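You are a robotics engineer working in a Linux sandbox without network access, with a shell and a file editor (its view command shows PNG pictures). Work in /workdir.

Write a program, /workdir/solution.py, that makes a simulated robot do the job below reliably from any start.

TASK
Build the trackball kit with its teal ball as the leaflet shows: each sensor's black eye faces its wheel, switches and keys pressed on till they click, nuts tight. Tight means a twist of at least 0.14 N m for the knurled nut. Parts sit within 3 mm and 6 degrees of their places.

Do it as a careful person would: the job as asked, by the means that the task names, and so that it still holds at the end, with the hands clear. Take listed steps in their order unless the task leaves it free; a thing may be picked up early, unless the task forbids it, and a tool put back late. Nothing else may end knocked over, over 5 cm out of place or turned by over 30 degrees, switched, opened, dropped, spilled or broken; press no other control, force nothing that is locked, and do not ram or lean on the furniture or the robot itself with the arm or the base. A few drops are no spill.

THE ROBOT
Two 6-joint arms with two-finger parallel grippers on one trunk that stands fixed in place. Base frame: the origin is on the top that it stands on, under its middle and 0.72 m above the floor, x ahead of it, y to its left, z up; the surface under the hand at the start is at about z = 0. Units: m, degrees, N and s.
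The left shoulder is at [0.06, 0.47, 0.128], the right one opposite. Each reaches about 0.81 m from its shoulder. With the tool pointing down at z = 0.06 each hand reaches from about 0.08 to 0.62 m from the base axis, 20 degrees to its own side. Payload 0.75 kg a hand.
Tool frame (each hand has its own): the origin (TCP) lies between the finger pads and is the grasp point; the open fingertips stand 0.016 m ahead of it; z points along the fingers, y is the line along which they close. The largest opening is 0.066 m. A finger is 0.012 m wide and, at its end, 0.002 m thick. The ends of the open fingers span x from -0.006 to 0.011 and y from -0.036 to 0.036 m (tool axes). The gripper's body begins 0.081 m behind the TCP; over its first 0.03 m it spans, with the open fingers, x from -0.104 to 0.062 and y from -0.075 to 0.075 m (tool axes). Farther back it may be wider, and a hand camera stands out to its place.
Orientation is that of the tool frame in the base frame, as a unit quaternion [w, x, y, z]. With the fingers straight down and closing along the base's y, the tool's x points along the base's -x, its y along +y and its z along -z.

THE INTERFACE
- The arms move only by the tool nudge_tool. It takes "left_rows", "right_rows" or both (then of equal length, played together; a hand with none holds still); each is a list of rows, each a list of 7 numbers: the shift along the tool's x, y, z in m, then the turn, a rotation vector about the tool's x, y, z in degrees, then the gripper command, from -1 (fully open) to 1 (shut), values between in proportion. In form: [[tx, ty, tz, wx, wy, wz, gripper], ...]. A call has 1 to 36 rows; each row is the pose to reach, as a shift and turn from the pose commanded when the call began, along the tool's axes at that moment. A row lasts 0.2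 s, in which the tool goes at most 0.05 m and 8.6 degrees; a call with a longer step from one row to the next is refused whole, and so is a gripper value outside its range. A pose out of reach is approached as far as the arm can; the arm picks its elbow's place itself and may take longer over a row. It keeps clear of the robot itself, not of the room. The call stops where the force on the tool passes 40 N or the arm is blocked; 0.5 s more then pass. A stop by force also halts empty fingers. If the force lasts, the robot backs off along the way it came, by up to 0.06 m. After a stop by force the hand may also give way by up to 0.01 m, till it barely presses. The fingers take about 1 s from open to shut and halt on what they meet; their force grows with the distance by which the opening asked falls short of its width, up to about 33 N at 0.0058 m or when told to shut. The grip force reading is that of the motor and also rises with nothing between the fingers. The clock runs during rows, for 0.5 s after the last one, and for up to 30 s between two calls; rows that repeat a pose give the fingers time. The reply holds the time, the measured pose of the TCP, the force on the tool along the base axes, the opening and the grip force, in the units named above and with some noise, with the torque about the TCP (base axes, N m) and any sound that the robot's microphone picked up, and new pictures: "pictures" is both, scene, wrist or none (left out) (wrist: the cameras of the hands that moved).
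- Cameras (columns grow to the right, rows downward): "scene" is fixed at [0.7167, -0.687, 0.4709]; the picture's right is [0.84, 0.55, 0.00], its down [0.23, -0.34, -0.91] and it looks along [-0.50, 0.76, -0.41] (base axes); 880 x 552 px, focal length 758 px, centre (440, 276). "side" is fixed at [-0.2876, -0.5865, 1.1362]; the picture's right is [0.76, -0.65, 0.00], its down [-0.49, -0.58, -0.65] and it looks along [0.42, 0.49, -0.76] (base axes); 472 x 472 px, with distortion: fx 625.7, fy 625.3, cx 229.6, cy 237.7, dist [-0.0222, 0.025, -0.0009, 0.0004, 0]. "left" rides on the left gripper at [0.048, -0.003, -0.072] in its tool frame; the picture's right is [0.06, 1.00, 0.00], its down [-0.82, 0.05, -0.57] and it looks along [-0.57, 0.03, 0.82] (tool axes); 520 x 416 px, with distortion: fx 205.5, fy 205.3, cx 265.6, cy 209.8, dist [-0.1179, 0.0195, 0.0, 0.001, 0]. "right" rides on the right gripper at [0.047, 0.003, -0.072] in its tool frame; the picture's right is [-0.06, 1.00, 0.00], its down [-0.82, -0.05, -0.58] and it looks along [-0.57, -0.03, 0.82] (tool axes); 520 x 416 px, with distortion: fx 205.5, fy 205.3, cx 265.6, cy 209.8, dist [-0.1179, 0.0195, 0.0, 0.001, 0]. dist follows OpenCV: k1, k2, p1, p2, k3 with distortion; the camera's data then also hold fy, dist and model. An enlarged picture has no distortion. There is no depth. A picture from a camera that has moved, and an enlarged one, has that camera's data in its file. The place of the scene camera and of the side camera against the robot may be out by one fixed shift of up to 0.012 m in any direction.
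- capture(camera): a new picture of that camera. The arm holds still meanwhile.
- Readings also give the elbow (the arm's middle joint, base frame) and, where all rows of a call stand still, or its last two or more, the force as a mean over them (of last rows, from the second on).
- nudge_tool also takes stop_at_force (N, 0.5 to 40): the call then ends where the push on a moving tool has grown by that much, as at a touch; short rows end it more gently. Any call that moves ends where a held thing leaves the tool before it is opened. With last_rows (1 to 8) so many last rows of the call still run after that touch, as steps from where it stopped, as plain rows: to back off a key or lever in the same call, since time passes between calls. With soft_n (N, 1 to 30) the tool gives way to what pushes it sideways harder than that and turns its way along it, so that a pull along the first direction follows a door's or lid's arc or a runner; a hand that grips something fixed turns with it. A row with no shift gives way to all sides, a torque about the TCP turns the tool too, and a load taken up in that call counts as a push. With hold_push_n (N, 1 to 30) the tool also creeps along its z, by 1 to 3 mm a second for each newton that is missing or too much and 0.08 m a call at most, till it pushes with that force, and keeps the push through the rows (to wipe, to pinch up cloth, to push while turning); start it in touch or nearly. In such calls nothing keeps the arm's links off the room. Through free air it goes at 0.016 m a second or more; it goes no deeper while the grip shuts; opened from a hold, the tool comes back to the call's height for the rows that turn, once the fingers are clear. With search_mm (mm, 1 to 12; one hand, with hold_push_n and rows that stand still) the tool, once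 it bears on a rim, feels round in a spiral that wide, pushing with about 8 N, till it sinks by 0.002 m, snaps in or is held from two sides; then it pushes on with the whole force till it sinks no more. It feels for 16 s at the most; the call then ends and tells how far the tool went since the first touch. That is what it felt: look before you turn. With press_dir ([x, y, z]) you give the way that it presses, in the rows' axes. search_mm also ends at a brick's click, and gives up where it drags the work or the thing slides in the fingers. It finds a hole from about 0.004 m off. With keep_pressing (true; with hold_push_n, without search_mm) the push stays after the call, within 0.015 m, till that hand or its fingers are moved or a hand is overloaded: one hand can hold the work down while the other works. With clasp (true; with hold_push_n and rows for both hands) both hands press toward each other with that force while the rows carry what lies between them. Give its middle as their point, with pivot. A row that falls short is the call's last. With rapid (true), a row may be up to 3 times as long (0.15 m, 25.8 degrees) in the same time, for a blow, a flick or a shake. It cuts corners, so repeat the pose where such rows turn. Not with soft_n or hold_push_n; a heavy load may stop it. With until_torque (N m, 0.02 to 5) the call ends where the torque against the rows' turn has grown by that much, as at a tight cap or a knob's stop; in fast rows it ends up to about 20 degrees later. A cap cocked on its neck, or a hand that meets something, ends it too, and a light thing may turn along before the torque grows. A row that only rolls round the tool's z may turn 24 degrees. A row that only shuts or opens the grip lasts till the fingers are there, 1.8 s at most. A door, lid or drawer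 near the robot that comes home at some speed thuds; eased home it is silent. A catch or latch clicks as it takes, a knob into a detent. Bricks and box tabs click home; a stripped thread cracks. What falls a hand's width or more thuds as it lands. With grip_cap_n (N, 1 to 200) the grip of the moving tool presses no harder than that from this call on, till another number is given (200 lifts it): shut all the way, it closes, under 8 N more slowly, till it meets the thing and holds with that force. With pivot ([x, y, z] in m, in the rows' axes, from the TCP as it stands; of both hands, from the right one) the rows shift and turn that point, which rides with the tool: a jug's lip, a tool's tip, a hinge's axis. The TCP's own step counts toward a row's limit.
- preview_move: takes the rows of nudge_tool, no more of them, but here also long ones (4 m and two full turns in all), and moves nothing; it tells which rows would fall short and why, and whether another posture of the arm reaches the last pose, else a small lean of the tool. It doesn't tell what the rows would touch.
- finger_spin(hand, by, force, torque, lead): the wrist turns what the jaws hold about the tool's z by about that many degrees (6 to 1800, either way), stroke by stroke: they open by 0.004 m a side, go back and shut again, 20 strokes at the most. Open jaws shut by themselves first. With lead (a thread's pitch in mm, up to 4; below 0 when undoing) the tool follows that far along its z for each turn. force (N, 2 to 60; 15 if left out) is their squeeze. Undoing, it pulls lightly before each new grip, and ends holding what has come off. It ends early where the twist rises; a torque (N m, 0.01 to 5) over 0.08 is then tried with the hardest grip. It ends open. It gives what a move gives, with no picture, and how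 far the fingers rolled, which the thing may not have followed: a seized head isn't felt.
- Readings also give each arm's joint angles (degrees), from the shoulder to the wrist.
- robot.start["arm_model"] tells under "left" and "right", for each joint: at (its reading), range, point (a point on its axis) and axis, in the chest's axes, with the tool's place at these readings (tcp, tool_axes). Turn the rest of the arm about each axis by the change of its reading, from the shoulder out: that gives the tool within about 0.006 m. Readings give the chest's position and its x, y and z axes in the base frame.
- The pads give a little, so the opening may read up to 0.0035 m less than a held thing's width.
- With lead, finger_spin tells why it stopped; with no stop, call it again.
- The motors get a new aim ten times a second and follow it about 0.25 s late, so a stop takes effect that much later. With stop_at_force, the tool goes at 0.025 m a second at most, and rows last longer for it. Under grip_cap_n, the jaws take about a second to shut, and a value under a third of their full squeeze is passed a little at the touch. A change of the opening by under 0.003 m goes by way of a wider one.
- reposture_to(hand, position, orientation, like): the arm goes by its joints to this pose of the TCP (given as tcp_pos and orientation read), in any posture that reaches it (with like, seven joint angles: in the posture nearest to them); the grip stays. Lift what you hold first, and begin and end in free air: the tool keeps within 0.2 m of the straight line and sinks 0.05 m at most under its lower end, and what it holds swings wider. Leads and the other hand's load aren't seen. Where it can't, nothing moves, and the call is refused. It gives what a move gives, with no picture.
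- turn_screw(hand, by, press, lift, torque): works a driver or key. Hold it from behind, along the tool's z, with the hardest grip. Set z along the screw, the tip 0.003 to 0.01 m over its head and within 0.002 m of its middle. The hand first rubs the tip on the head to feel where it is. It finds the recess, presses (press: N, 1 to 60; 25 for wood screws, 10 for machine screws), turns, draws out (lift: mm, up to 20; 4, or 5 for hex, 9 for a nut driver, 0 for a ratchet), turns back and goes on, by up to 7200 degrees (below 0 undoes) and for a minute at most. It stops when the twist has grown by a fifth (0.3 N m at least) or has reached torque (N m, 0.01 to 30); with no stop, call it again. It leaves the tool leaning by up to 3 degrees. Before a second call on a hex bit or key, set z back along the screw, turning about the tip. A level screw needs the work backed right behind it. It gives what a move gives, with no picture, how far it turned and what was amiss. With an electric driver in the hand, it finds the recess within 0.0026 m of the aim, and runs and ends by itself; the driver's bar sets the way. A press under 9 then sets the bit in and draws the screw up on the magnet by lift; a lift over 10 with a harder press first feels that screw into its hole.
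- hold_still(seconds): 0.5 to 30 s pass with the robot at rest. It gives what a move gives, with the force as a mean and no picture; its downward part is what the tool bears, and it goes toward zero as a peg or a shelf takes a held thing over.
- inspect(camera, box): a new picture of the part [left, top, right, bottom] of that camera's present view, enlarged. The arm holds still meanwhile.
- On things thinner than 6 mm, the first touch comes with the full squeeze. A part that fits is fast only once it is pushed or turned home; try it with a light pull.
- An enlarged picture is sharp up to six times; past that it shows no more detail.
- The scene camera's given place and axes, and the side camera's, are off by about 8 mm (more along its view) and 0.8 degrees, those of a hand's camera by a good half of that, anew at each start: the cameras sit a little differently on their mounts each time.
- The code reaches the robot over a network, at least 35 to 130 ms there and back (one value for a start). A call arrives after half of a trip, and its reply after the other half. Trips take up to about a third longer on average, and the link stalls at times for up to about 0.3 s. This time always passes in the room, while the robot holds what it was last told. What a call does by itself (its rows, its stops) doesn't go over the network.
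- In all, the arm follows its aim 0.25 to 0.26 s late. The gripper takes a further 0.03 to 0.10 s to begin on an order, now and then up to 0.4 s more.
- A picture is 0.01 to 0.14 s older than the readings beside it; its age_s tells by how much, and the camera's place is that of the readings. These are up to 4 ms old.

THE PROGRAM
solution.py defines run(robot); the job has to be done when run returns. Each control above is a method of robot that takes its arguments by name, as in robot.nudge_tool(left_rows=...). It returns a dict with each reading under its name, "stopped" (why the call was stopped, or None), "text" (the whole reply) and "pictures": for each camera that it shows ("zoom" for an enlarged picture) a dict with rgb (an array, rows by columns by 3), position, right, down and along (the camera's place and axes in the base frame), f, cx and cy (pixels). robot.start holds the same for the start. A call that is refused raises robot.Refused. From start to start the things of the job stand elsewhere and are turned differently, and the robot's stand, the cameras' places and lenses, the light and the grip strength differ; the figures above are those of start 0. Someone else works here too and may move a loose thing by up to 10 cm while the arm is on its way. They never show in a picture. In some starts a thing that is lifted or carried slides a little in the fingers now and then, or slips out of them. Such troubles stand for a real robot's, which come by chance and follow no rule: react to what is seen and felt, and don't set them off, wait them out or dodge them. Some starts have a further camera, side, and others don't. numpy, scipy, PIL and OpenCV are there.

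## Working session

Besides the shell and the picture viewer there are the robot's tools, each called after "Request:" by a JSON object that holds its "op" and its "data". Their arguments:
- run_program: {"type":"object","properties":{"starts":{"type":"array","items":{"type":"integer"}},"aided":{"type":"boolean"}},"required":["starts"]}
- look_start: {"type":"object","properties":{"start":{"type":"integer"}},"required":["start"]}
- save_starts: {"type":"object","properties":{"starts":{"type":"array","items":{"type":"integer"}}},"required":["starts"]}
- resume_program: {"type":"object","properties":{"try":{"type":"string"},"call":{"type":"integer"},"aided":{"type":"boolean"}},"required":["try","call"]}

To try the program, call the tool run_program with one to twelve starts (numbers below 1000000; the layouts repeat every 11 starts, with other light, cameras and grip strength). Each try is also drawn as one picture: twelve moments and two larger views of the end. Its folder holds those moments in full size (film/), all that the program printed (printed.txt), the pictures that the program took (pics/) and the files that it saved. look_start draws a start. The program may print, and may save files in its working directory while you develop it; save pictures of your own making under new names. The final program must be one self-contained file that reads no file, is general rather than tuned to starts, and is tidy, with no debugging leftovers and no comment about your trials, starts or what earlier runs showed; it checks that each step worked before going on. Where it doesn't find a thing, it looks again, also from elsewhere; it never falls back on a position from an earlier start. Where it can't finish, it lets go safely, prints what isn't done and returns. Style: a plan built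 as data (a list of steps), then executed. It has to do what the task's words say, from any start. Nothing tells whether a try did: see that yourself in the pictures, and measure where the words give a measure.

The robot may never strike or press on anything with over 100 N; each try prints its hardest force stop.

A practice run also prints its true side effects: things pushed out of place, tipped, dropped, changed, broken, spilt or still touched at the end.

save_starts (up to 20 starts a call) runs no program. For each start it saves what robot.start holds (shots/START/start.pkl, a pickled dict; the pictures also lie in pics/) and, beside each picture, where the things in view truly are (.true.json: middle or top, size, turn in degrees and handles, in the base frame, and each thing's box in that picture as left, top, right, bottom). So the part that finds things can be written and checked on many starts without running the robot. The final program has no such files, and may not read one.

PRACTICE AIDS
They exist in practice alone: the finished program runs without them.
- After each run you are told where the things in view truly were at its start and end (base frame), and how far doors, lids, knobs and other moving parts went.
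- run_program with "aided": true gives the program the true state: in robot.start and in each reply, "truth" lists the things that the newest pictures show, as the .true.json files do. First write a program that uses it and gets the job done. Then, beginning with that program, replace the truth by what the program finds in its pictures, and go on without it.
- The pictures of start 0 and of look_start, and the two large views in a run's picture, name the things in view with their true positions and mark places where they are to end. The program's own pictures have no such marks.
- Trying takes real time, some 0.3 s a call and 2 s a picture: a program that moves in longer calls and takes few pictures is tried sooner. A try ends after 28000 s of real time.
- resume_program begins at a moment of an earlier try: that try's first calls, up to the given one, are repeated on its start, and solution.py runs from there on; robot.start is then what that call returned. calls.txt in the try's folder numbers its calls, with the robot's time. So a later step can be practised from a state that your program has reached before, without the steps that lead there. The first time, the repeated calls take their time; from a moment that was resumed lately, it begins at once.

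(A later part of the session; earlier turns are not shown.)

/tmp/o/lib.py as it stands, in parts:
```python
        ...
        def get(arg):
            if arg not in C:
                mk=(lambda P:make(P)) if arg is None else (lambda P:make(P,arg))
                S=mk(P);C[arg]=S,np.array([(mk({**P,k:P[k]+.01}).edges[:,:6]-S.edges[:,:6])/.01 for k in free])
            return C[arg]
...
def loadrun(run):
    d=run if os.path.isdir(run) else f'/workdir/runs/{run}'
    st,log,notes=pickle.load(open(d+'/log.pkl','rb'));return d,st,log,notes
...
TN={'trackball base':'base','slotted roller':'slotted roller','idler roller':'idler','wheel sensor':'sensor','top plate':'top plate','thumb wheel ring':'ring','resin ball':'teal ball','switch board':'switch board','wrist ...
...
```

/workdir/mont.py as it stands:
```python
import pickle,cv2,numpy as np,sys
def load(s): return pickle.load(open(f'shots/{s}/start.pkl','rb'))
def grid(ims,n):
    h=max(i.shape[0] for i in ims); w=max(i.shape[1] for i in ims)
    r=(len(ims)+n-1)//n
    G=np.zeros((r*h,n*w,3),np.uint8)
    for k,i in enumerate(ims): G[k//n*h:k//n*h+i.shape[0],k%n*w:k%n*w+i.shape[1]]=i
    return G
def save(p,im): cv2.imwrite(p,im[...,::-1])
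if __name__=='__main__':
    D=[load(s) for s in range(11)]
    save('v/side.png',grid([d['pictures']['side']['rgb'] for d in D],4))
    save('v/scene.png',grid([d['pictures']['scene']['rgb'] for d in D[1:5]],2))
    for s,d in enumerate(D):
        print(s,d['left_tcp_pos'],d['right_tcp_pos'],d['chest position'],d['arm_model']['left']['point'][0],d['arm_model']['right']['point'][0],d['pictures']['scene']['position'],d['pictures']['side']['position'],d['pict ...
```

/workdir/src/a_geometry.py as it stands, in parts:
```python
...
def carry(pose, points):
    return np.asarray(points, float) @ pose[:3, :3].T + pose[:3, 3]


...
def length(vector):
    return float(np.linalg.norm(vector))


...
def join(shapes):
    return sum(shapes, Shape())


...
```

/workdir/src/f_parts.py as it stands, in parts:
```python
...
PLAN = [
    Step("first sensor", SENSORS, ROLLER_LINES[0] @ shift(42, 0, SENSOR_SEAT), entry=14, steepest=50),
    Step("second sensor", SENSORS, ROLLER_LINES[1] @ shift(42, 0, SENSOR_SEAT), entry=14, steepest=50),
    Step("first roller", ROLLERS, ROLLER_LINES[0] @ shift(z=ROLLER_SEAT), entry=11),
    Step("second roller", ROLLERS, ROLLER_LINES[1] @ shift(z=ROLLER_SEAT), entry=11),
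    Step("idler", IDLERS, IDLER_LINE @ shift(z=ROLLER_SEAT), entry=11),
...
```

Request:
{"op": "run_program", "data": {"starts": [296,297,298,299,300,301,302,303,304,305,306,307], "aided": true}}

```text
start 296: the program ran to its end; ended at 1801 s after 1007 calls; force stops 0; side effects: none; picture: runs/038_start296/film.png
truly, at the start (base frame, m): trackball base middle [0.311, -0.02, 0.036], turned -90.0 degrees; slotted roller middle [0.192, 0.203, 0.032], turned -87.0 degrees; slotted roller middle [0.232, 0.204, 0.032], turned -87.0 degrees; idler roller middle [0.272, 0.216, 0.032], turned -87.0 degrees; wheel sensor middle [0.326, 0.271, 0.015], turned 20.0 degrees; wheel sensor middle [0.224, 0.371, 0.015], turned 164.0 degrees; top plate middle [0.424, 0.155, 0.008], turned -86.0 degrees; thumb wheel ring middle [0.488, 0.318, 0.005], turned -4.0 degrees; resin ball middle [0.282, -0.154, 0.026], turned -158.0 degrees; switch board middle [0.225, -0.296, 0.007], turned -155.0 degrees; wrist rest middle [0.055, -0.206, 0.012], turned 38.0 degrees; knurled nut middle [0.324, 0.329, 0.008], turned 92.0 degrees; knurled nut middle [0.074, -0.001, 0.008], turned -120.0 degrees; key switch middle [0.176, 0.044, 0.011], turned -90.0 degrees; key switch middle [0.323, 0.093, 0.011], turned 81.0 degrees; key cap middle [0.345, -0.19, 0.008], turned -7.0 degrees
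truly, at the end (base frame, m): trackball base middle [0.311, -0.02, 0.036], turned -90.0 degrees; slotted roller middle [0.381, -0.03, 0.035], turned -90.0 degrees; slotted roller middle [0.33, 0.106, 0.008], turned 5.0 degrees; idler roller middle [0.272, 0.216, 0.032], turned -87.0 degrees; wheel sensor middle [0.315, 0.004, 0.031], turned 180.0 degrees; wheel sensor middle [0.382, -0.062, 0.031], turned -90.0 degrees; top plate middle [0.424, 0.155, 0.008], turned -86.0 degrees; thumb wheel ring middle [0.488, 0.318, 0.005], turned -4.0 degrees; resin ball middle [0.282, -0.154, 0.026], turned -158.0 degrees; switch board middle [0.225, -0.296, 0.007], turned -155.0 degrees; wrist rest middle [0.055, -0.206, 0.012], turned 38.0 degrees; knurled nut middle [0.324, 0.329, 0.008], turned 92.0 degrees; knurled nut middle [0.074, -0.001, 0.008], turned -120.0 degrees; key switch middle [0.176, 0.044, 0.011], turned -90.0 degrees; key switch middle [0.323, 0.091, 0.011], turned 83.0 degrees; key cap middle [0.345, -0.19, 0.008], turned -7.0 degrees
setback: the sensor slipped out of the fingers
setback: the sensor slipped out of the fingers
setback: the slotted roller slipped out of the fingers
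setback: no hand can get hold of the slotted roller
setback: no hand can get hold of the slotted roller
setback: the slotted roller slipped out of the fingers
setback: no hand can get hold of the slotted roller
setback: no hand can get hold of the slotted roller
setback: no slotted roller was found
setback: no slotted roller was found
FAILED second roller
time up at idler
not done: second roller

start 297: the program ran to its end; ended at 2130 s after 1369 calls; force stops 0; side effects: none; picture: runs/038_start297/film.png
truly, at the start (base frame, m): trackball base middle [0.285, 0.037, 0.036], turned -89.0 degrees; slotted roller middle [0.225, 0.332, 0.032], turned -93.0 degrees; slotted roller middle [0.265, 0.33, 0.032], turned -93.0 degrees; idler roller middle [0.305, 0.336, 0.032], turned -93.0 degrees; wheel sensor middle [0.267, -0.078, 0.015], turned -75.0 degrees; wheel sensor middle [0.157, 0.335, 0.015], turned 139.0 degrees; top plate middle [0.398, 0.288, 0.008], turned -90.0 degrees; thumb wheel ring middle [0.489, 0.485, 0.005], turned 52.0 degrees; resin ball middle [0.352, -0.102, 0.026], turned -174.0 degrees; switch board middle [0.353, -0.278, 0.007], turned -15.0 degrees; wrist rest middle [0.075, -0.152, 0.012], turned 176.0 degrees; knurled nut middle [0.147, 0.266, 0.008], turned -159.0 degrees; knurled nut middle [0.481, 0.348, 0.008], turned -83.0 degrees; key switch middle [0.244, -0.217, 0.011], turned -164.0 degrees; key switch middle [0.288, 0.147, 0.011], turned 128.0 degrees; key cap middle [0.344, 0.186, 0.008], turned -106.0 degrees
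truly, at the end (base frame, m): trackball base middle [0.285, 0.037, 0.036], turned -89.0 degrees; slotted roller middle [0.322, 0.061, 0.035], turned -179.0 degrees; slotted roller middle [0.356, 0.029, 0.035], turned -89.0 degrees; idler roller middle [0.316, 0.076, 0.022], turned -85.0 degrees; wheel sensor middle [0.29, 0.062, 0.031], turned -179.0 degrees; wheel sensor middle [0.357, -0.005, 0.031], turned -89.0 degrees; top plate middle [0.398, 0.288, 0.008], turned -90.0 degrees; thumb wheel ring middle [0.489, 0.485, 0.005], turned 52.0 degrees; resin ball middle [0.352, -0.102, 0.026], turned -174.0 degrees; switch board middle [0.353, -0.278, 0.007], turned -15.0 degrees; wrist rest middle [0.075, -0.152, 0.012], turned 176.0 degrees; knurled nut middle [0.147, 0.266, 0.008], turned -159.0 degrees; knurled nut middle [0.481, 0.348, 0.008], turned -83.0 degrees; key switch middle [0.244, -0.217, 0.011], turned -164.0 degrees; key switch middle [0.288, 0.147, 0.011], turned 128.0 degrees; key cap middle [0.344, 0.186, 0.008], turned -106.0 degrees
setback: the sensor slipped out of the fingers
setback: the sensor slipped out of the fingers
setback: the slotted roller slipped out of the fingers
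setback: the slotted roller slipped out of the fingers
setback: the idler slipped out of the fingers
setback: no hand can get hold of the idler
setback: no hand can get hold of the idler
setback: no idler was found
setback: no idler was found
setback: no idler was found
setback: no idler was found
FAILED idler
time up at switch board
not done: idler

start 298: the program ran to its end; ended at 1475 s after 813 calls; force stops 0; side effects: none; picture: runs/038_start298/film.png
truly, at the start (base frame, m): trackball base middle [0.305, 0.0, 0.036], turned -90.0 degrees; slotted roller middle [0.237, 0.209, 0.032], turned -90.0 degrees; slotted roller middle [0.277, 0.209, 0.032], turned -90.0 degrees; idler roller middle [0.317, 0.218, 0.032], turned -90.0 degrees; wheel sensor middle [0.485, 0.217, 0.015], turned 40.0 degrees; wheel sensor middle [0.304, -0.205, 0.015], turned -85.0 degrees; top plate middle [0.495, 0.228, 0.008], turned 165.0 degrees; thumb wheel ring middle [0.438, 0.382, 0.005], turned 137.0 degrees; resin ball middle [0.406, -0.171, 0.033], turned -77.0 degrees; switch board middle [0.058, -0.144, 0.007], turned 117.0 degrees; wrist rest middle [0.4, -0.361, 0.012], turned 120.0 degrees; knurled nut middle [0.093, -0.034, 0.008], turned -136.0 degrees; knurled nut middle [0.129, 0.234, 0.008], turned 99.0 degrees; key switch middle [0.368, 0.16, 0.011], turned 178.0 degrees; key switch middle [0.281, -0.135, 0.011], turned -155.0 degrees; key cap middle [0.146, 0.007, 0.008], turned -122.0 degrees
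truly, at the end (base frame, m): trackball base middle [0.305, 0.0, 0.036], turned -90.0 degrees; slotted roller middle [0.236, 0.211, 0.032], turned -91.0 degrees; slotted roller middle [0.276, 0.21, 0.032], turned -91.0 degrees; idler roller middle [0.316, 0.218, 0.032], turned -91.0 degrees; wheel sensor middle [0.485, 0.217, 0.015], turned 40.0 degrees; wheel sensor middle [0.304, -0.205, 0.015], turned -85.0 degrees; top plate middle [0.353, -0.001, 0.056], turned 90.0 degrees; thumb wheel ring middle [0.353, -0.002, 0.063], turned -128.0 degrees; resin ball middle [0.406, -0.171, 0.033], turned -77.0 degrees; switch board middle [0.058, -0.144, 0.007], turned 117.0 degrees; wrist rest middle [0.4, -0.361, 0.012], turned 120.0 degrees; knurled nut middle [0.352, 0.057, 0.07], turned -113.0 degrees; knurled nut middle [0.352, -0.057, 0.07], turned 69.0 degrees; key switch middle [0.368, 0.16, 0.011], turned 178.0 degrees; key switch middle [0.281, -0.135, 0.011], turned -155.0 degrees; key cap middle [0.146, 0.007, 0.008], turned -122.0 degrees
setback: the top plate slipped out of the fingers
setback: the top plate slipped out of the fingers
setback: the nut slipped out of the fingers
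setback: the nut is not where it was seen
setback: the nut slipped out of the fingers
setback: the nut slipped out of the fingers
setback: the nut is not where it was seen
setback: the nut slipped out of the fingers
setback: the ring slipped out of the fingers
time up at wrist rest
the trackball is built

start 299: the program ran to its end; ended at 1598 s after 1055 calls; force stops 0; side effects: none; picture: runs/038_start299/film.png
truly, at the start (base frame, m): trackball base middle [0.295, -0.009, 0.036], turned -93.0 degrees; slotted roller middle [0.237, 0.235, 0.032], turned -83.0 degrees; slotted roller middle [0.276, 0.24, 0.032], turned -83.0 degrees; idler roller middle [0.315, 0.255, 0.032], turned -83.0 degrees; wheel sensor middle [0.32, 0.342, 0.015], turned 125.0 degrees; wheel sensor middle [0.182, 0.286, 0.015], turned 93.0 degrees; top plate middle [0.417, 0.164, 0.008], turned -86.0 degrees; thumb wheel ring middle [0.417, 0.353, 0.005], turned 33.0 degrees; resin ball middle [0.268, -0.189, 0.026], turned -94.0 degrees; switch board middle [0.126, -0.032, 0.007], turned -60.0 degrees; wrist rest middle [0.348, -0.181, 0.012], turned -83.0 degrees; knurled nut middle [0.124, 0.14, 0.008], turned 26.0 degrees; knurled nut middle [0.113, 0.085, 0.008], turned -105.0 degrees; key switch middle [0.241, -0.123, 0.011], turned 108.0 degrees; key switch middle [0.316, -0.295, 0.011], turned 102.0 degrees; key cap middle [0.493, -0.267, 0.008], turned 46.0 degrees
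truly, at the end (base frame, m): trackball base middle [0.295, -0.009, 0.036], turned -93.0 degrees; slotted roller middle [0.365, -0.022, 0.035], turned -93.0 degrees; slotted roller middle [0.289, 0.19, 0.02], turned -110.0 degrees; idler roller middle [0.315, 0.255, 0.032], turned -83.0 degrees; wheel sensor middle [0.3, 0.015, 0.031], turned 178.0 degrees; wheel sensor middle [0.363, -0.054, 0.031], turned -93.0 degrees; top plate middle [0.417, 0.164, 0.008], turned -86.0 degrees; thumb wheel ring middle [0.417, 0.353, 0.005], turned 33.0 degrees; resin ball middle [0.268, -0.189, 0.026], turned -94.0 degrees; switch board middle [0.126, -0.032, 0.007], turned -60.0 degrees; wrist rest middle [0.348, -0.181, 0.012], turned -83.0 degrees; knurled nut middle [0.124, 0.14, 0.008], turned 26.0 degrees; knurled nut middle [0.113, 0.085, 0.008], turned -105.0 degrees; key switch middle [0.241, -0.123, 0.011], turned 108.0 degrees; key switch middle [0.316, -0.295, 0.011], turned 102.0 degrees; key cap middle [0.493, -0.267, 0.008], turned 46.0 degrees
setback: the sensor slipped out of the fingers
setback: the sensor slipped out of the fingers
setback: the slotted roller slipped out of the fingers
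setback: no hand can get hold of the slotted roller
setback: no hand can get hold of the slotted roller
time up at second roller
the trackball is built

start 300: the program ran to its end; ended at 1470 s after 977 calls; force stops 0; side effects: none; picture: runs/038_start300/film.png
truly, at the start (base frame, m): trackball base middle [0.283, -0.001, 0.036], turned -91.0 degrees; slotted roller middle [0.179, 0.233, 0.032], turned -81.0 degrees; slotted roller middle [0.218, 0.239, 0.032], turned -81.0 degrees; idler roller middle [0.256, 0.255, 0.032], turned -81.0 degrees; wheel sensor middle [0.295, -0.173, 0.015], turned 130.0 degrees; wheel sensor middle [0.374, 0.123, 0.025], turned 170.0 degrees; top plate middle [0.362, 0.18, 0.008], turned -90.0 degrees; thumb wheel ring middle [0.503, 0.271, 0.005], turned -142.0 degrees; resin ball middle [0.201, -0.17, 0.026], turned 60.0 degrees; switch board middle [0.046, -0.113, 0.007], turned 165.0 degrees; wrist rest middle [0.079, -0.258, 0.012], turned 154.0 degrees; knurled nut middle [0.396, 0.286, 0.008], turned 68.0 degrees; knurled nut middle [0.109, 0.103, 0.008], turned 0.0 degrees; key switch middle [0.407, 0.079, 0.011], turned -24.0 degrees; key switch middle [0.292, -0.119, 0.011], turned -35.0 degrees; key cap middle [0.39, -0.249, 0.008], turned 21.0 degrees
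truly, at the end (base frame, m): trackball base middle [0.283, -0.001, 0.036], turned -91.0 degrees; slotted roller middle [0.354, -0.012, 0.035], turned -91.0 degrees; slotted roller middle [0.321, 0.022, 0.035], turned 179.0 degrees; idler roller middle [0.312, -0.019, 0.035], turned -46.0 degrees; wheel sensor middle [0.288, 0.024, 0.031], turned 178.0 degrees; wheel sensor middle [0.353, -0.045, 0.031], turned -91.0 degrees; top plate middle [0.362, 0.18, 0.008], turned -90.0 degrees; thumb wheel ring middle [0.503, 0.271, 0.005], turned -142.0 degrees; resin ball middle [0.201, -0.17, 0.026], turned 60.0 degrees; switch board middle [0.046, -0.113, 0.007], turned 165.0 degrees; wrist rest middle [0.079, -0.258, 0.012], turned 154.0 degrees; knurled nut middle [0.396, 0.286, 0.008], turned 68.0 degrees; knurled nut middle [0.109, 0.103, 0.008], turned 0.0 degrees; key switch middle [0.407, 0.079, 0.011], turned -24.0 degrees; key switch middle [0.292, -0.119, 0.011], turned -35.0 degrees; key cap middle [0.39, -0.249, 0.008], turned 21.0 degrees
setback: the sensor slipped out of the fingers
setback: the sensor slipped out of the fingers
setback: the slotted roller slipped out of the fingers
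setback: the slotted roller slipped out of the fingers
setback: the idler slipped out of the fingers
time up at switch board
the trackball is built

start 301: the program ran to its end; ended at 1481 s after 888 calls; force stops 0; side effects: none; picture: runs/038_start301/film.png
truly, at the start (base frame, m): trackball base middle [0.311, 0.08, 0.036], turned -90.0 degrees; slotted roller middle [0.234, 0.286, 0.032], turned -93.0 degrees; slotted roller middle [0.274, 0.284, 0.032], turned -93.0 degrees; idler roller middle [0.314, 0.292, 0.032], turned -93.0 degrees; wheel sensor middle [0.217, -0.032, 0.015], turned -172.0 degrees; wheel sensor middle [0.42, 0.368, 0.025], turned -24.0 degrees; top plate middle [0.44, 0.297, 0.008], turned -95.0 degrees; thumb wheel ring middle [0.288, 0.383, 0.005], turned 177.0 degrees; resin ball middle [0.332, -0.103, 0.026], turned 12.0 degrees; switch board middle [0.118, 0.122, 0.007], turned 88.0 degrees; wrist rest middle [0.408, -0.241, 0.012], turned -177.0 degrees; knurled nut middle [0.164, 0.21, 0.008], turned 144.0 degrees; knurled nut middle [0.609, 0.363, 0.008], turned 25.0 degrees; key switch middle [0.338, -0.042, 0.011], turned 12.0 degrees; key switch middle [0.439, 0.052, 0.011], turned 165.0 degrees; key cap middle [0.31, -0.17, 0.008], turned 155.0 degrees
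truly, at the end (base frame, m): trackball base middle [0.31, 0.08, 0.036], turned -90.0 degrees; slotted roller middle [0.234, 0.286, 0.032], turned -93.0 degrees; slotted roller middle [0.274, 0.284, 0.032], turned -93.0 degrees; idler roller middle [0.314, 0.292, 0.032], turned -93.0 degrees; wheel sensor middle [0.217, -0.032, 0.015], turned -172.0 degrees; wheel sensor middle [0.349, 0.353, 0.007], turned 35.0 degrees; top plate middle [0.357, 0.079, 0.056], turned -90.0 degrees; thumb wheel ring middle [0.288, 0.383, 0.005], turned 177.0 degrees; resin ball middle [0.332, -0.103, 0.026], turned 12.0 degrees; switch board middle [0.115, 0.121, 0.007], turned 90.0 degrees; wrist rest middle [0.408, -0.241, 0.012], turned -177.0 degrees; knurled nut middle [0.405, 0.231, 0.01], turned 151.0 degrees; knurled nut middle [0.679, 0.325, 0.008], turned 18.0 degrees; key switch middle [0.338, -0.042, 0.011], turned 12.0 degrees; key switch middle [0.439, 0.052, 0.011], turned 165.0 degrees; key cap middle [0.088, -0.068, 0.008], turned -164.0 degrees
setback: the top plate slipped out of the fingers
setback: the top plate slipped out of the fingers
setback: the nut is not where it was seen
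setback: the nut slipped out of the fingers
setback: the nut is not where it was seen
setback: the nut slipped out of the fingers
time up at first nut
the trackball is built

start 302: the program ran to its end; ended at 1471 s after 952 calls; force stops 0; side effects: none; picture: runs/038_start302/film.png
truly, at the start (base frame, m): trackball base middle [0.295, -0.015, 0.036], turned -90.0 degrees; slotted roller middle [0.244, 0.247, 0.032], turned -91.0 degrees; slotted roller middle [0.284, 0.246, 0.032], turned -91.0 degrees; idler roller middle [0.325, 0.255, 0.032], turned -91.0 degrees; wheel sensor middle [0.13, 0.267, 0.015], turned 73.0 degrees; wheel sensor middle [0.431, 0.013, 0.015], turned 171.0 degrees; top plate middle [0.473, 0.246, 0.008], turned -130.0 degrees; thumb wheel ring middle [0.284, 0.441, 0.005], turned 168.0 degrees; resin ball middle [0.1, -0.144, 0.026], turned -162.0 degrees; switch board middle [0.153, -0.219, 0.007], turned 7.0 degrees; wrist rest middle [0.404, -0.352, 0.012], turned 24.0 degrees; knurled nut middle [0.161, 0.26, 0.008], turned 34.0 degrees; knurled nut middle [0.231, 0.333, 0.008], turned -134.0 degrees; key switch middle [0.452, -0.069, 0.011], turned 55.0 degrees; key switch middle [0.248, 0.106, 0.011], turned 139.0 degrees; key cap middle [0.118, 0.102, 0.008], turned 105.0 degrees
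truly, at the end (base frame, m): trackball base middle [0.295, -0.015, 0.036], turned -90.0 degrees; slotted roller middle [0.147, 0.179, 0.008], turned -90.0 degrees; slotted roller middle [0.366, -0.024, 0.035], turned -90.0 degrees; idler roller middle [0.323, 0.255, 0.032], turned -91.0 degrees; wheel sensor middle [0.3, 0.009, 0.031], turned 180.0 degrees; wheel sensor middle [0.365, -0.058, 0.031], turned -90.0 degrees; top plate middle [0.473, 0.246, 0.008], turned -130.0 degrees; thumb wheel ring middle [0.284, 0.441, 0.005], turned 168.0 degrees; resin ball middle [0.1, -0.144, 0.026], turned -162.0 degrees; switch board middle [0.153, -0.219, 0.007], turned 7.0 degrees; wrist rest middle [0.404, -0.352, 0.012], turned 24.0 degrees; knurled nut middle [0.161, 0.26, 0.008], turned 34.0 degrees; knurled nut middle [0.231, 0.333, 0.008], turned -134.0 degrees; key switch middle [0.452, -0.069, 0.011], turned 55.0 degrees; key switch middle [0.259, 0.111, 0.011], turned 127.0 degrees; key cap middle [0.118, 0.102, 0.008], turned 105.0 degrees
setback: the sensor slipped out of the fingers
setback: the sensor slipped out of the fingers
setback: the slotted roller slipped out of the fingers
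setback: the first roller has turned too far in the fingers
setback: the first roller has turned too far in the fingers
setback: the first roller has turned too far in the fingers
setback: the first roller has turned too far in the fingers
setback: the first roller has turned too far in the fingers
setback: the first roller has turned too far in the fingers
FAILED first roller
time up at second roller
not done: first roller

start 303: the program ran to its end; ended at 1703 s after 850 calls; force stops 0; side effects: none; picture: runs/038_start303/film.png
truly, at the start (base frame, m): trackball base middle [0.305, -0.035, 0.036], turned 1.0 degrees; slotted roller middle [0.246, 0.231, 0.032], turned -78.0 degrees; slotted roller middle [0.285, 0.239, 0.032], turned -78.0 degrees; idler roller middle [0.322, 0.257, 0.032], turned -78.0 degrees; wheel sensor middle [0.412, 0.353, 0.015], turned 27.0 degrees; wheel sensor middle [0.138, 0.087, 0.015], turned -47.0 degrees; top plate middle [0.101, 0.263, 0.008], turned -107.0 degrees; thumb wheel ring middle [0.368, 0.445, 0.005], turned 13.0 degrees; resin ball middle [0.293, -0.249, 0.026], turned 14.0 degrees; switch board middle [0.136, -0.22, 0.007], turned -19.0 degrees; wrist rest middle [0.425, -0.296, 0.012], turned 123.0 degrees; knurled nut middle [0.469, 0.192, 0.008], turned 115.0 degrees; knurled nut middle [0.214, 0.351, 0.008], turned -178.0 degrees; key switch middle [0.058, -0.049, 0.011], turned -59.0 degrees; key switch middle [0.344, -0.192, 0.011], turned -74.0 degrees; key cap middle [0.412, 0.196, 0.008], turned -133.0 degrees
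truly, at the end (base frame, m): trackball base middle [0.305, -0.036, 0.036], turned 1.0 degrees; slotted roller middle [0.246, 0.231, 0.032], turned -78.0 degrees; slotted roller middle [0.285, 0.239, 0.032], turned -78.0 degrees; idler roller middle [0.322, 0.257, 0.032], turned -78.0 degrees; wheel sensor middle [0.412, 0.353, 0.015], turned 27.0 degrees; wheel sensor middle [0.151, 0.064, 0.013], turned 130.0 degrees; top plate middle [0.305, 0.011, 0.056], turned -179.0 degrees; thumb wheel ring middle [0.368, 0.445, 0.005], turned 13.0 degrees; resin ball middle [0.293, -0.249, 0.026], turned 14.0 degrees; switch board middle [0.136, -0.22, 0.007], turned -19.0 degrees; wrist rest middle [0.425, -0.296, 0.012], turned 123.0 degrees; knurled nut middle [0.173, 0.043, 0.008], turned -107.0 degrees; knurled nut middle [0.155, 0.324, 0.008], turned -21.0 degrees; key switch middle [0.058, -0.049, 0.011], turned -59.0 degrees; key switch middle [0.344, -0.192, 0.011], turned -74.0 degrees; key cap middle [0.412, 0.196, 0.008], turned -133.0 degrees
setback: the top plate slipped out of the fingers
setback: stopped in row 7 (left hand): the held thing left the tool; the commanded pose is now the measured one
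setback: the nut slipped out of the fingers
setback: the nut slipped out of the fingers
setback: no hand can get hold of the nut
setback: the nut is not where it was seen
setback: the nut is not where it was seen
setback: no hand can get hold of the nut
setback: stopped in row 8 (left hand): the held thing left the tool; the commanded pose is now the measured one
setback: the nut slipped out of the fingers
setback: no hand can get hold of the nut
setback: no hand can get hold of the nut
FAILED second nut
time up at ring
not done: second nut

start 304: the program ran to its end; ended at 1702 s after 1009 calls; force stops 0; side effects: none; picture: runs/038_start304/film.png
truly, at the start (base frame, m): trackball base middle [0.331, 0.007, 0.036], turned -88.0 degrees; slotted roller middle [0.171, 0.223, 0.032], turned -54.0 degrees; slotted roller middle [0.203, 0.246, 0.032], turned -54.0 degrees; idler roller middle [0.23, 0.278, 0.032], turned -54.0 degrees; wheel sensor middle [0.255, -0.111, 0.015], turned 117.0 degrees; wheel sensor middle [0.404, 0.153, 0.025], turned 115.0 degrees; top plate middle [0.428, 0.209, 0.008], turned -89.0 degrees; thumb wheel ring middle [0.293, 0.427, 0.005], turned 28.0 degrees; resin ball middle [0.333, -0.139, 0.026], turned 134.0 degrees; switch board middle [0.126, -0.101, 0.007], turned -90.0 degrees; wrist rest middle [0.149, -0.242, 0.012], turned -62.0 degrees; knurled nut middle [0.191, -0.088, 0.008], turned -54.0 degrees; knurled nut middle [0.173, 0.371, 0.008], turned -156.0 degrees; key switch middle [0.179, 0.006, 0.011], turned 28.0 degrees; key switch middle [0.304, -0.222, 0.011], turned 93.0 degrees; key cap middle [0.437, -0.24, 0.008], turned 74.0 degrees
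truly, at the end (base frame, m): trackball base middle [0.331, 0.007, 0.036], turned -88.0 degrees; slotted roller middle [0.171, 0.223, 0.032], turned -54.0 degrees; slotted roller middle [0.203, 0.246, 0.032], turned -54.0 degrees; idler roller middle [0.23, 0.278, 0.032], turned -54.0 degrees; wheel sensor middle [0.255, -0.111, 0.015], turned 117.0 degrees; wheel sensor middle [0.492, 0.01, 0.009], turned -53.0 degrees; top plate middle [0.378, 0.01, 0.056], turned -88.0 degrees; thumb wheel ring middle [0.293, 0.427, 0.005], turned 28.0 degrees; resin ball middle [0.333, -0.139, 0.026], turned 134.0 degrees; switch board middle [0.126, -0.101, 0.007], turned -90.0 degrees; wrist rest middle [0.149, -0.242, 0.012], turned -62.0 degrees; knurled nut middle [0.375, 0.066, 0.07], turned -151.0 degrees; knurled nut middle [0.18, 0.463, 0.008], turned -152.0 degrees; key switch middle [0.179, 0.006, 0.011], turned 28.0 degrees; key switch middle [0.304, -0.222, 0.011], turned 93.0 degrees; key cap middle [0.437, -0.24, 0.008], turned 74.0 degrees
setback: the top plate slipped out of the fingers
setback: the top plate slipped out of the fingers
setback: the nut slipped out of the fingers
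setback: the nut slipped out of the fingers
setback: the nut is not where it was seen
setback: no hand can get hold of the nut
setback: no hand can get hold of the nut
setback: no nut was found
time up at first nut
the trackball is built

start 305: the program ran to its end; ended at 1562 s after 991 calls; force stops 0; side effects: none; picture: runs/038_start305/film.png
truly, at the start (base frame, m): trackball base middle [0.305, -0.02, 0.036], turned -87.0 degrees; slotted roller middle [0.209, 0.185, 0.032], turned -76.0 degrees; slotted roller middle [0.248, 0.194, 0.032], turned -76.0 degrees; idler roller middle [0.285, 0.213, 0.032], turned -76.0 degrees; wheel sensor middle [0.436, 0.062, 0.015], turned 124.0 degrees; wheel sensor middle [0.393, 0.323, 0.015], turned -138.0 degrees; top plate middle [0.447, 0.214, 0.008], turned -107.0 degrees; thumb wheel ring middle [0.367, 0.394, 0.005], turned 23.0 degrees; resin ball middle [0.428, -0.17, 0.033], turned -85.0 degrees; switch board middle [0.147, -0.085, 0.007], turned 78.0 degrees; wrist rest middle [0.135, -0.218, 0.012], turned 156.0 degrees; knurled nut middle [0.083, 0.139, 0.008], turned 29.0 degrees; knurled nut middle [0.142, 0.153, 0.008], turned -144.0 degrees; key switch middle [0.406, -0.24, 0.011], turned 127.0 degrees; key switch middle [0.475, -0.052, 0.011], turned -141.0 degrees; key cap middle [0.465, -0.313, 0.008], turned -52.0 degrees
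truly, at the end (base frame, m): trackball base middle [0.211, -0.042, 0.041], turned -73.0 degrees; slotted roller middle [0.209, 0.185, 0.032], turned -76.0 degrees; slotted roller middle [0.248, 0.194, 0.032], turned -76.0 degrees; idler roller middle [0.285, 0.213, 0.032], turned -76.0 degrees; wheel sensor middle [0.436, 0.062, 0.015], turned 124.0 degrees; wheel sensor middle [0.393, 0.323, 0.015], turned -138.0 degrees; top plate middle [0.257, -0.028, 0.058], turned -73.0 degrees; thumb wheel ring middle [0.367, 0.394, 0.005], turned 23.0 degrees; resin ball middle [0.428, -0.17, 0.033], turned -85.0 degrees; switch board middle [0.124, -0.086, 0.007], turned 103.0 degrees; wrist rest middle [0.135, -0.218, 0.012], turned 156.0 degrees; knurled nut middle [0.08, 0.138, 0.008], turned 45.0 degrees; knurled nut middle [0.221, 0.019, 0.072], turned -125.0 degrees; key switch middle [0.406, -0.24, 0.011], turned 127.0 degrees; key switch middle [0.475, -0.052, 0.011], turned -141.0 degrees; key cap middle [0.465, -0.313, 0.008], turned -52.0 degrees
setback: the top plate slipped out of the fingers
setback: the top plate slipped out of the fingers
setback: the base is not where it was seen
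setback: no hand can get hold of the top plate
setback: the base is not where it was seen
setback: the nut slipped out of the fingers
setback: the nut slipped out of the fingers
setback: the first nut does not go in
setback: the first nut does not go in
time up at first nut
the trackball is built

start 306: the program ran to its end; ended at 1539 s after 925 calls; force stops 0; side effects: none; picture: runs/038_start306/film.png
truly, at the start (base frame, m): trackball base middle [0.355, 0.078, 0.036], turned 176.0 degrees; slotted roller middle [0.217, 0.301, 0.032], turned -90.0 degrees; slotted roller middle [0.257, 0.301, 0.032], turned -90.0 degrees; idler roller middle [0.297, 0.31, 0.032], turned -90.0 degrees; wheel sensor middle [0.178, 0.309, 0.015], turned 102.0 degrees; wheel sensor middle [0.489, 0.365, 0.015], turned 36.0 degrees; top plate middle [0.389, 0.294, 0.008], turned -84.0 degrees; thumb wheel ring middle [0.499, 0.476, 0.005], turned 44.0 degrees; resin ball middle [0.427, -0.137, 0.026], turned 145.0 degrees; switch board middle [0.181, -0.089, 0.007], turned 85.0 degrees; wrist rest middle [0.32, -0.196, 0.012], turned 91.0 degrees; knurled nut middle [0.118, 0.351, 0.008], turned -81.0 degrees; knurled nut middle [0.309, 0.505, 0.008], turned 101.0 degrees; key switch middle [0.139, -0.006, 0.011], turned 129.0 degrees; key switch middle [0.164, 0.146, 0.011], turned 115.0 degrees; key cap middle [0.232, 0.155, 0.008], turned 146.0 degrees
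truly, at the end (base frame, m): trackball base middle [0.355, 0.078, 0.036], turned 175.0 degrees; slotted roller middle [0.217, 0.301, 0.032], turned -90.0 degrees; slotted roller middle [0.257, 0.301, 0.032], turned -90.0 degrees; idler roller middle [0.297, 0.31, 0.032], turned -90.0 degrees; wheel sensor middle [0.178, 0.309, 0.015], turned 102.0 degrees; wheel sensor middle [0.489, 0.365, 0.015], turned 36.0 degrees; top plate middle [0.351, 0.032, 0.056], turned -5.0 degrees; thumb wheel ring middle [0.499, 0.476, 0.005], turned 44.0 degrees; resin ball middle [0.427, -0.137, 0.026], turned 145.0 degrees; switch board middle [0.181, -0.089, 0.007], turned 85.0 degrees; wrist rest middle [0.32, -0.196, 0.012], turned 91.0 degrees; knurled nut middle [0.408, 0.027, 0.07], turned 98.0 degrees; knurled nut middle [0.31, 0.486, 0.008], turned -90.0 degrees; key switch middle [0.139, -0.006, 0.011], turned 129.0 degrees; key switch middle [0.164, 0.146, 0.011], turned 115.0 degrees; key cap middle [0.232, 0.155, 0.008], turned 146.0 degrees
setback: the top plate slipped out of the fingers
setback: the top plate slipped out of the fingers
setback: stopped in row 12 (left hand): the held thing left the tool; the commanded pose is now the measured one
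setback: the nut slipped out of the fingers
setback: no hand can get hold of the nut
setback: no hand can get hold of the nut
setback: the nut is not where it was seen
setback: the nut is not where it was seen
time up at second nut
the trackball is built

start 307: the program ran to its end; ended at 2163 s after 1144 calls; force stops 0; side effects: none; picture: runs/038_start307/film.png
truly, at the start (base frame, m): trackball base middle [0.311, -0.02, 0.036], turned -90.0 degrees; slotted roller middle [0.192, 0.203, 0.032], turned -87.0 degrees; slotted roller middle [0.232, 0.204, 0.032], turned -87.0 degrees; idler roller middle [0.272, 0.216, 0.032], turned -87.0 degrees; wheel sensor middle [0.326, 0.271, 0.015], turned 20.0 degrees; wheel sensor middle [0.224, 0.371, 0.015], turned 164.0 degrees; top plate middle [0.424, 0.155, 0.008], turned -86.0 degrees; thumb wheel ring middle [0.488, 0.318, 0.005], turned -4.0 degrees; resin ball middle [0.282, -0.154, 0.026], turned -158.0 degrees; switch board middle [0.225, -0.296, 0.007], turned -155.0 degrees; wrist rest middle [0.055, -0.206, 0.012], turned 38.0 degrees; knurled nut middle [0.324, 0.329, 0.008], turned 92.0 degrees; knurled nut middle [0.074, -0.001, 0.008], turned -120.0 degrees; key switch middle [0.176, 0.044, 0.011], turned -90.0 degrees; key switch middle [0.323, 0.093, 0.011], turned 81.0 degrees; key cap middle [0.345, -0.19, 0.008], turned -7.0 degrees
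truly, at the end (base frame, m): trackball base middle [0.311, -0.02, 0.036], turned -90.0 degrees; slotted roller middle [0.192, 0.203, 0.032], turned -87.0 degrees; slotted roller middle [0.232, 0.204, 0.032], turned -87.0 degrees; idler roller middle [0.272, 0.216, 0.032], turned -87.0 degrees; wheel sensor middle [0.382, -0.062, 0.031], turned -90.0 degrees; wheel sensor middle [0.312, 0.117, 0.007], turned 91.0 degrees; top plate middle [0.424, 0.155, 0.008], turned -86.0 degrees; thumb wheel ring middle [0.488, 0.318, 0.005], turned -4.0 degrees; resin ball middle [0.282, -0.154, 0.026], turned -158.0 degrees; switch board middle [0.225, -0.296, 0.007], turned -155.0 degrees; wrist rest middle [0.055, -0.206, 0.012], turned 38.0 degrees; knurled nut middle [0.324, 0.329, 0.008], turned 92.0 degrees; knurled nut middle [0.074, -0.001, 0.008], turned -120.0 degrees; key switch middle [0.176, 0.044, 0.011], turned -90.0 degrees; key switch middle [0.323, 0.093, 0.011], turned 81.0 degrees; key cap middle [0.345, -0.19, 0.008], turned -7.0 degrees
setback: the sensor slipped out of the fingers
setback: no hand can get hold of the sensor
setback: no hand can get hold of the sensor
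setback: no sensor was found
setback: no sensor was found
setback: no sensor was found
setback: no sensor was found
setback: no sensor was found
FAILED second sensor
time up at first roller
not done: second sensor
```

```bash
cd /workdir/dev; cp -r ../src ../old/src_038; cat > dr.py <<'E'
from lib import *
np.set_printoptions(precision=0)
def f(x): return ' '.join(f'{v:.0f}' for v in np.ravel(x))
def tilt(p): return f'{np.degrees(np.arccos(np.clip(p[2,2],-1,1))):.0f}'
for s in sys.argv[2:]:
    d,st,log,notes=loadrun(f'{sys.argv[1]}_start{s}');print('\n#####',s);kind=None;t=0
    def tm(c): return next(l[2]['time'] for l in log[c-1::-1] if 'time' in l[2])
    def truth(c,kind,p):
        T=[t for t in log[c-1][2].get('truth',[]) if TN[t['name']] in kind]
        if not T: return '(none)'
        t=min(T,key=lambda t:length(np.array(t['centre'])*1e3-p));return f"(T {f(np.array(t['centre'])*1e3)} t{t.get('tilt',0):.0f})"
    lastk=''
    for n in notes:
        k=n[1]
        if k=='info' and n[2]=='STEP': kind=next(x.kind for x in PLAN if x.name==n[3]);print(f'\n== {n[3]} t{tm(n[0]):.0f}',end=' ')
        elif k=='info' and n[2] in('DROP','FAILED'): print(f'\n  {n[2]} {n[4:]} @{n[0]} t{tm(n[0]):.0f}',end=' ')
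        elif k=='setback': print(f'!{n[2][-26:]}@{n[0]}',end='; ')
        elif k=='route': print(f'R {n[3][0]}{n[4]:.0f}{"" if n[7] else " relay"}',end='; ')
        elif k=='lead' and kind:
            nm,l,p=max(n[4],key=lambda x:x[1])
            if nm==kind.name and l>.25: m=carry(p,kind.middle);print(f'lead@{n[5]+1} {l:.2f} {f(m)} t{tilt(p)} {truth(n[5]+1,nm,m)}',end='; ')
        elif k=='measure' and lastk=='route': m=carry(n[4],kind.middle);print(f'm@{n[0]} {n[3]:.2f} q{n[6]:.2f} {f(m)} t{tilt(n[4])}',end='; ')
        elif k=='seated': print('SEATED',end='; ')
        lastk=k
E
python3 dr.py 038 298 301 303
```

```text
##### 298

== top plate t297 R l4; m@202 0.67 q0.75 498 227 6 t0; 
  DROP (16, 28) @213 t323 !slipped out of the fingers@214; lead@234 0.63 415 107 22 t15 (T 411 108 22 t14); R l5; m@237 0.72 q0.79 414 106 22 t14; 
  DROP (8, 16) @248 t400 !slipped out of the fingers@250; lead@263 0.62 421 103 20 t15 (T 418 104 21 t15); R l5; m@266 0.75 q0.79 421 103 20 t15; SEATED; 
== first nut t495 R l3; m@309 0.67 q0.78 96 -36 8 t1; 
  DROP (14, 22) @320 t512 !slipped out of the fingers@321; lead@345 0.64 324 46 61 t0 (T 322 48 62 t9); lead@343 0.25 407 -1 14 t110 (T 322 48 62 t9); R l3; m@351 0.43 q0.61 324 48 65 t11; R l3; m@354 0.01 q0.03 123 217 10 t1; !t is not where it was seen@354; lead@372 0.58 138 297 10 t1 (T 134 298 8 t0); R l4; m@376 0.52 q0.64 325 47 64 t11; 
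  DROP (1, 9) @388 t690 !slipped out of the fingers@389; lead@406 0.65 323 48 60 t1 (T 320 49 62 t9); R l3; m@412 0.47 q0.65 323 48 63 t9; SEATED; 
== second nut t806 R l17 relay; m@454 0.57 q0.66 138 297 8 t0; 
  DROP (11, 24) @466 t828 !slipped out of the fingers@467; lead@494 0.28 37 -5 47 t48 (T 135 123 8 t0); lead@490 0.33 201 -25 60 t87 (T 135 123 8 t0); lead@486 0.29 284 -137 -19 t92 (T 352 57 70 t0); R r36 relay; m@499 0.02 q0.11 194 -14 61 t89; !t is not where it was seen@499; lead@633 0.66 139 121 9 t1 (T 135 123 8 t0); R l15 relay; m@666 0.60 q0.65 138 121 8 t0; 
  DROP (16, 24) @678 t1240 !slipped out of the fingers@679; lead@700 0.28 36 -5 46 t49 (T 142 -78 8 t0); lead@696 0.59 146 -80 10 t1 (T 142 -78 8 t0); R r3; m@704 0.52 q0.62 146 -81 7 t0; SEATED; 
== ring t1356 R l3; m@745 0.80 q0.86 441 381 5 t1; 
  DROP (25, 33) @756 t1383 !slipped out of the fingers@757; lead@777 0.65 354 -1 66 t7 (T 351 1 66 t5); R l4; m@780 0.75 q0.83 354 -0 66 t5; SEATED; 
== wrist rest t1473 R r3; 
##### 301

== top plate t264 R l3; m@189 0.68 q0.76 442 299 7 t0; 
  DROP (1, 17) @200 t290 !slipped out of the fingers@201; lead@310 0.73 439 299 6 t0 (T 436 298 8 t0); R l3; m@361 0.69 q0.76 439 299 7 t0; 
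  DROP (16, 24) @372 t596 !slipped out of the fingers@373; lead@387 0.79 360 82 54 t0 (T 357 80 56 t0); R l3; m@391 0.71 q0.80 360 81 56 t0; SEATED; 
== first nut t670 R l2; m@441 0.01 q0.03 437 225 20 t0; !t is not where it was seen@441; R l3; m@456 0.53 q0.58 166 211 11 t1; 
  DROP (2, 15) @468 t716 !slipped out of the fingers@469; lead@613 0.25 433 -494 13 t95 (T 170 195 10 t90); lead@623 0.44 615 365 3 t0 (T 609 363 8 t0); lead@638 0.42 172 197 3 t96 (T 170 195 10 t90); R l4; m@646 0.01 q0.03 602 346 10 t0; !t is not where it was seen@646; R l47 relay; m@662 0.38 q0.53 173 195 8 t90; 
  DROP (8, 18) @675 t1113 !slipped out of the fingers@677; lead@829 0.31 146 171 18 t102 (T 142 171 10 t90); lead@848 0.32 146 171 17 t102 (T 142 171 10 t90); R l48 relay; m@862 0.39 q0.54 145 171 10 t90; R l35 relay; 
##### 303

== top plate t272 R l4; m@194 0.76 q0.81 95 260 8 t0; 
  DROP (17, 28) @205 t306 !slipped out of the fingers@206; lead@226 0.74 209 95 18 t7 (T 215 98 19 t8); R l3; m@229 0.79 q0.82 209 96 18 t8; 
  DROP (17, 25) @244 t376 !se is now the measured one@245; lead@258 0.71 207 90 18 t7 (T 213 93 18 t9); R l3; m@261 0.79 q0.83 207 91 17 t9; SEATED; 
== first nut t459 R l3; m@310 0.58 q0.70 464 187 9 t1; 
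  DROP (10, 27) @324 t478 !slipped out of the fingers@325; lead@355 0.47 366 3 10 t92 (T 421 152 8 t0); R l5; m@361 0.64 q0.73 210 348 10 t0; 
  DROP (7, 21) @374 t618 !slipped out of the fingers@375; lead@396 0.37 364 15 31 t90 (T 421 152 8 t0); lead@400 0.44 365 25 14 t97 (T 421 152 8 t0); !nd can get hold of the nut@402; lead@417 0.59 416 147 12 t1 (T 421 152 8 t0); R l3; m@420 0.56 q0.67 415 149 12 t3; SEATED; 
== second nut t802 R l50 relay; m@462 0.09 q0.28 378 10 63 t78; !t is not where it was seen@462; lead@491 0.32 364 10 39 t80 (T 248 11 70 t0); lead@489 0.33 370 -3 12 t100 (T 248 11 70 t0); R l51 relay; m@495 0.02 q0.29 370 -2 70 t95; !t is not where it was seen@495; lead@518 0.31 366 13 29 t92 (T 248 11 70 t0); lead@526 0.40 365 17 14 t86 (T 248 11 70 t0); R r52 relay; m@531 0.29 q0.62 376 12 62 t101; R l51 relay; m@536 0.23 q0.81 376 9 13 t108; !nd can get hold of the nut@536; lead@549 0.63 242 7 78 t1 (T 248 11 70 t0); R l5; m@558 0.64 q0.72 241 8 71 t1; 
  DROP (9, 17) @571 t1179 !se is now the measured one@572; lead@594 0.51 229 40 68 t173 (T 237 43 62 t171); R r61 relay; m@600 0.56 q0.64 230 40 63 t170; 
  DROP (3, 17) @613 t1287 !slipped out of the fingers@615; lead@777 0.54 151 321 10 t177 (T 155 324 8 t180); lead@771 0.56 166 40 9 t177 (T 173 43 8 t180); !nd can get hold of the nut@818; lead@833 0.54 166 40 9 t178 (T 173 43 8 t180); !nd can get hold of the nut@833; 
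  FAILED () @838 t1680 
== ring t1680 R l3; 
```

```bash
cd /workdir/dev; python3 dr.py 038 304 305 306
```

```text
##### 304

== top plate t290 R l4; m@194 0.75 q0.80 425 212 6 t0; 
  DROP (8, 16) @205 t320 !slipped out of the fingers@206; lead@225 0.63 401 152 14 t5 (T 406 148 16 t7); R l5; m@229 0.66 q0.75 403 151 15 t7; 
  DROP (11, 22) @242 t383 !slipped out of the fingers@244; lead@254 0.61 401 131 16 t5 (T 404 127 18 t7); R l4; m@258 0.72 q0.77 401 130 17 t7; SEATED; 
== first nut t452 R l6; m@302 0.58 q0.65 190 -85 8 t0; 
  DROP (24, 32) @313 t476 !slipped out of the fingers@314; R l20 relay; m@337 0.51 q0.64 168 374 6 t1; 
  DROP (0, 25) @349 t560 !slipped out of the fingers@350; lead@520 0.63 169 375 8 t2 (T 173 372 8 t0); R l20 relay; m@557 0.01 q0.05 160 365 8 t2; !t is not where it was seen@557; lead@573 0.57 175 466 6 t2 (T 180 463 8 t0); !nd can get hold of the nut@575; lead@586 0.57 175 466 7 t2 (T 180 463 8 t0); !nd can get hold of the nut@588; lead@600 0.56 174 466 7 t2 (T 180 463 8 t0); lead@604 0.57 174 466 7 t2 (T 180 463 8 t0); lead@759 0.55 174 466 7 t2 (T 180 463 8 t0); lead@799 0.59 174 466 7 t2 (T 180 463 8 t0); !no nut was found@799; lead@959 0.62 373 70 72 t2 (T 375 66 70 t0); lead@967 0.59 174 466 6 t2 (T 180 463 8 t0); lead@1000 0.49 374 68 76 t8 (T 375 66 70 t0); lead@1008 0.57 175 466 7 t2 (T 180 463 8 t0); R l3; 
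##### 305

== top plate t263 R l4; m@175 0.78 q0.83 443 217 7 t0; 
  DROP (17, 25) @187 t290 !slipped out of the fingers@188; lead@204 0.64 328 -17 64 t41 (T 330 -17 64 t40); R r26; m@208 0.78 q0.83 329 -16 63 t40; 
  DROP (5, 21) @221 t366 !slipped out of the fingers@223; lead@241 0.73 353 -17 67 t14 (T 355 -19 68 t13); lead@238 0.70 353 -17 67 t13 (T 355 -19 68 t13); R r5; m@246 0.81 q0.85 354 -16 68 t13; !e is not where it was seen@262; R l11; m@280 0.72 q0.82 341 26 16 t7; ! get hold of the top plate@280; lead@298 0.79 341 26 15 t5 (T 343 24 17 t7); R l5; m@302 0.77 q0.83 341 26 16 t7; !e is not where it was seen@327; R l4; m@350 0.75 q0.80 433 205 8 t1; R l3; m@353 0.79 q0.84 432 205 7 t0; SEATED; 
== first nut t694 R l2; m@434 0.49 q0.57 80 138 7 t0; 
  DROP (1, 15) @446 t710 !slipped out of the fingers@447; lead@498 0.32 266 44 11 t89 (T 142 153 8 t0); R l2; m@502 0.54 q0.64 139 153 8 t0; 
  DROP (13, 21) @513 t882 !slipped out of the fingers@514; lead@671 0.55 79 138 6 t0 (T 83 139 8 t0); lead@691 0.38 307 -57 11 t90 (T 226 21 72 t86); R l2; m@709 0.53 q0.61 80 138 8 t1; !e first nut does not go in@832; R l2; m@854 0.52 q0.60 79 138 8 t1; !e first nut does not go in@970; R l2; 
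##### 306

== top plate t263 R l3; m@176 0.67 q0.74 381 293 8 t1; 
  DROP (10, 23) @189 t288 !slipped out of the fingers@190; lead@208 0.60 371 212 24 t12 (T 379 212 24 t12); R l4; m@212 0.70 q0.80 371 212 24 t12; 
  DROP (14, 22) @225 t357 !slipped out of the fingers@226; lead@236 0.48 342 87 50 t22 (T 351 88 51 t22); R l23; m@239 0.77 q0.82 343 87 51 t22; SEATED; 
== first nut t439 R l6; m@293 0.74 q0.80 303 506 9 t1; 
  DROP (18, 26) @304 t459 !se is now the measured one@305; lead@318 0.50 304 486 9 t177 (T 310 486 8 t180); R l23 relay; m@322 0.44 q0.61 111 353 12 t0; 
  DROP (23, 31) @335 t520 !slipped out of the fingers@336; lead@351 0.63 384 242 10 t0 (T 391 242 8 t0); R l5; m@354 0.72 q0.75 383 242 9 t0; SEATED; 
== second nut t622 !nd can get hold of the nut@409; lead@422 0.48 304 486 14 t178 (T 310 486 8 t180); !nd can get hold of the nut@422; lead@434 0.52 304 487 6 t179 (T 310 486 8 t180); lead@435 0.50 304 486 8 t178 (T 310 486 8 t180); lead@565 0.54 304 486 7 t178 (T 310 486 8 t180); lead@551 0.35 249 -481 -28 t87 (T 408 27 70 t0); lead@590 0.48 304 486 13 t177 (T 310 486 8 t180); lead@578 0.25 678 92 13 t85 (T 408 27 70 t0); lead@568 0.27 249 -458 -31 t5 (T 408 27 70 t0); R r50 relay; m@594 0.21 q0.33 257 -460 -26 t13; !t is not where it was seen@594; lead@728 0.28 426 -494 6 t92 (T 408 27 70 t0); lead@742 0.49 304 486 8 t178 (T 310 486 8 t180); lead@760 0.56 304 487 7 t179 (T 310 486 8 t180); R r72 relay; m@764 0.13 q0.21 421 -498 18 t92; !t is not where it was seen@764; lead@903 0.26 617 175 30 t53 (T 408 27 70 t0); lead@907 0.51 304 487 6 t178 (T 310 486 8 t180); lead@924 0.52 304 487 6 t178 (T 310 486 8 t180); lead@920 0.57 398 27 72 t3 (T 408 27 70 t0); lead@919 0.37 374 22 51 t93 (T 408 27 70 t0); R l17 relay; 
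```

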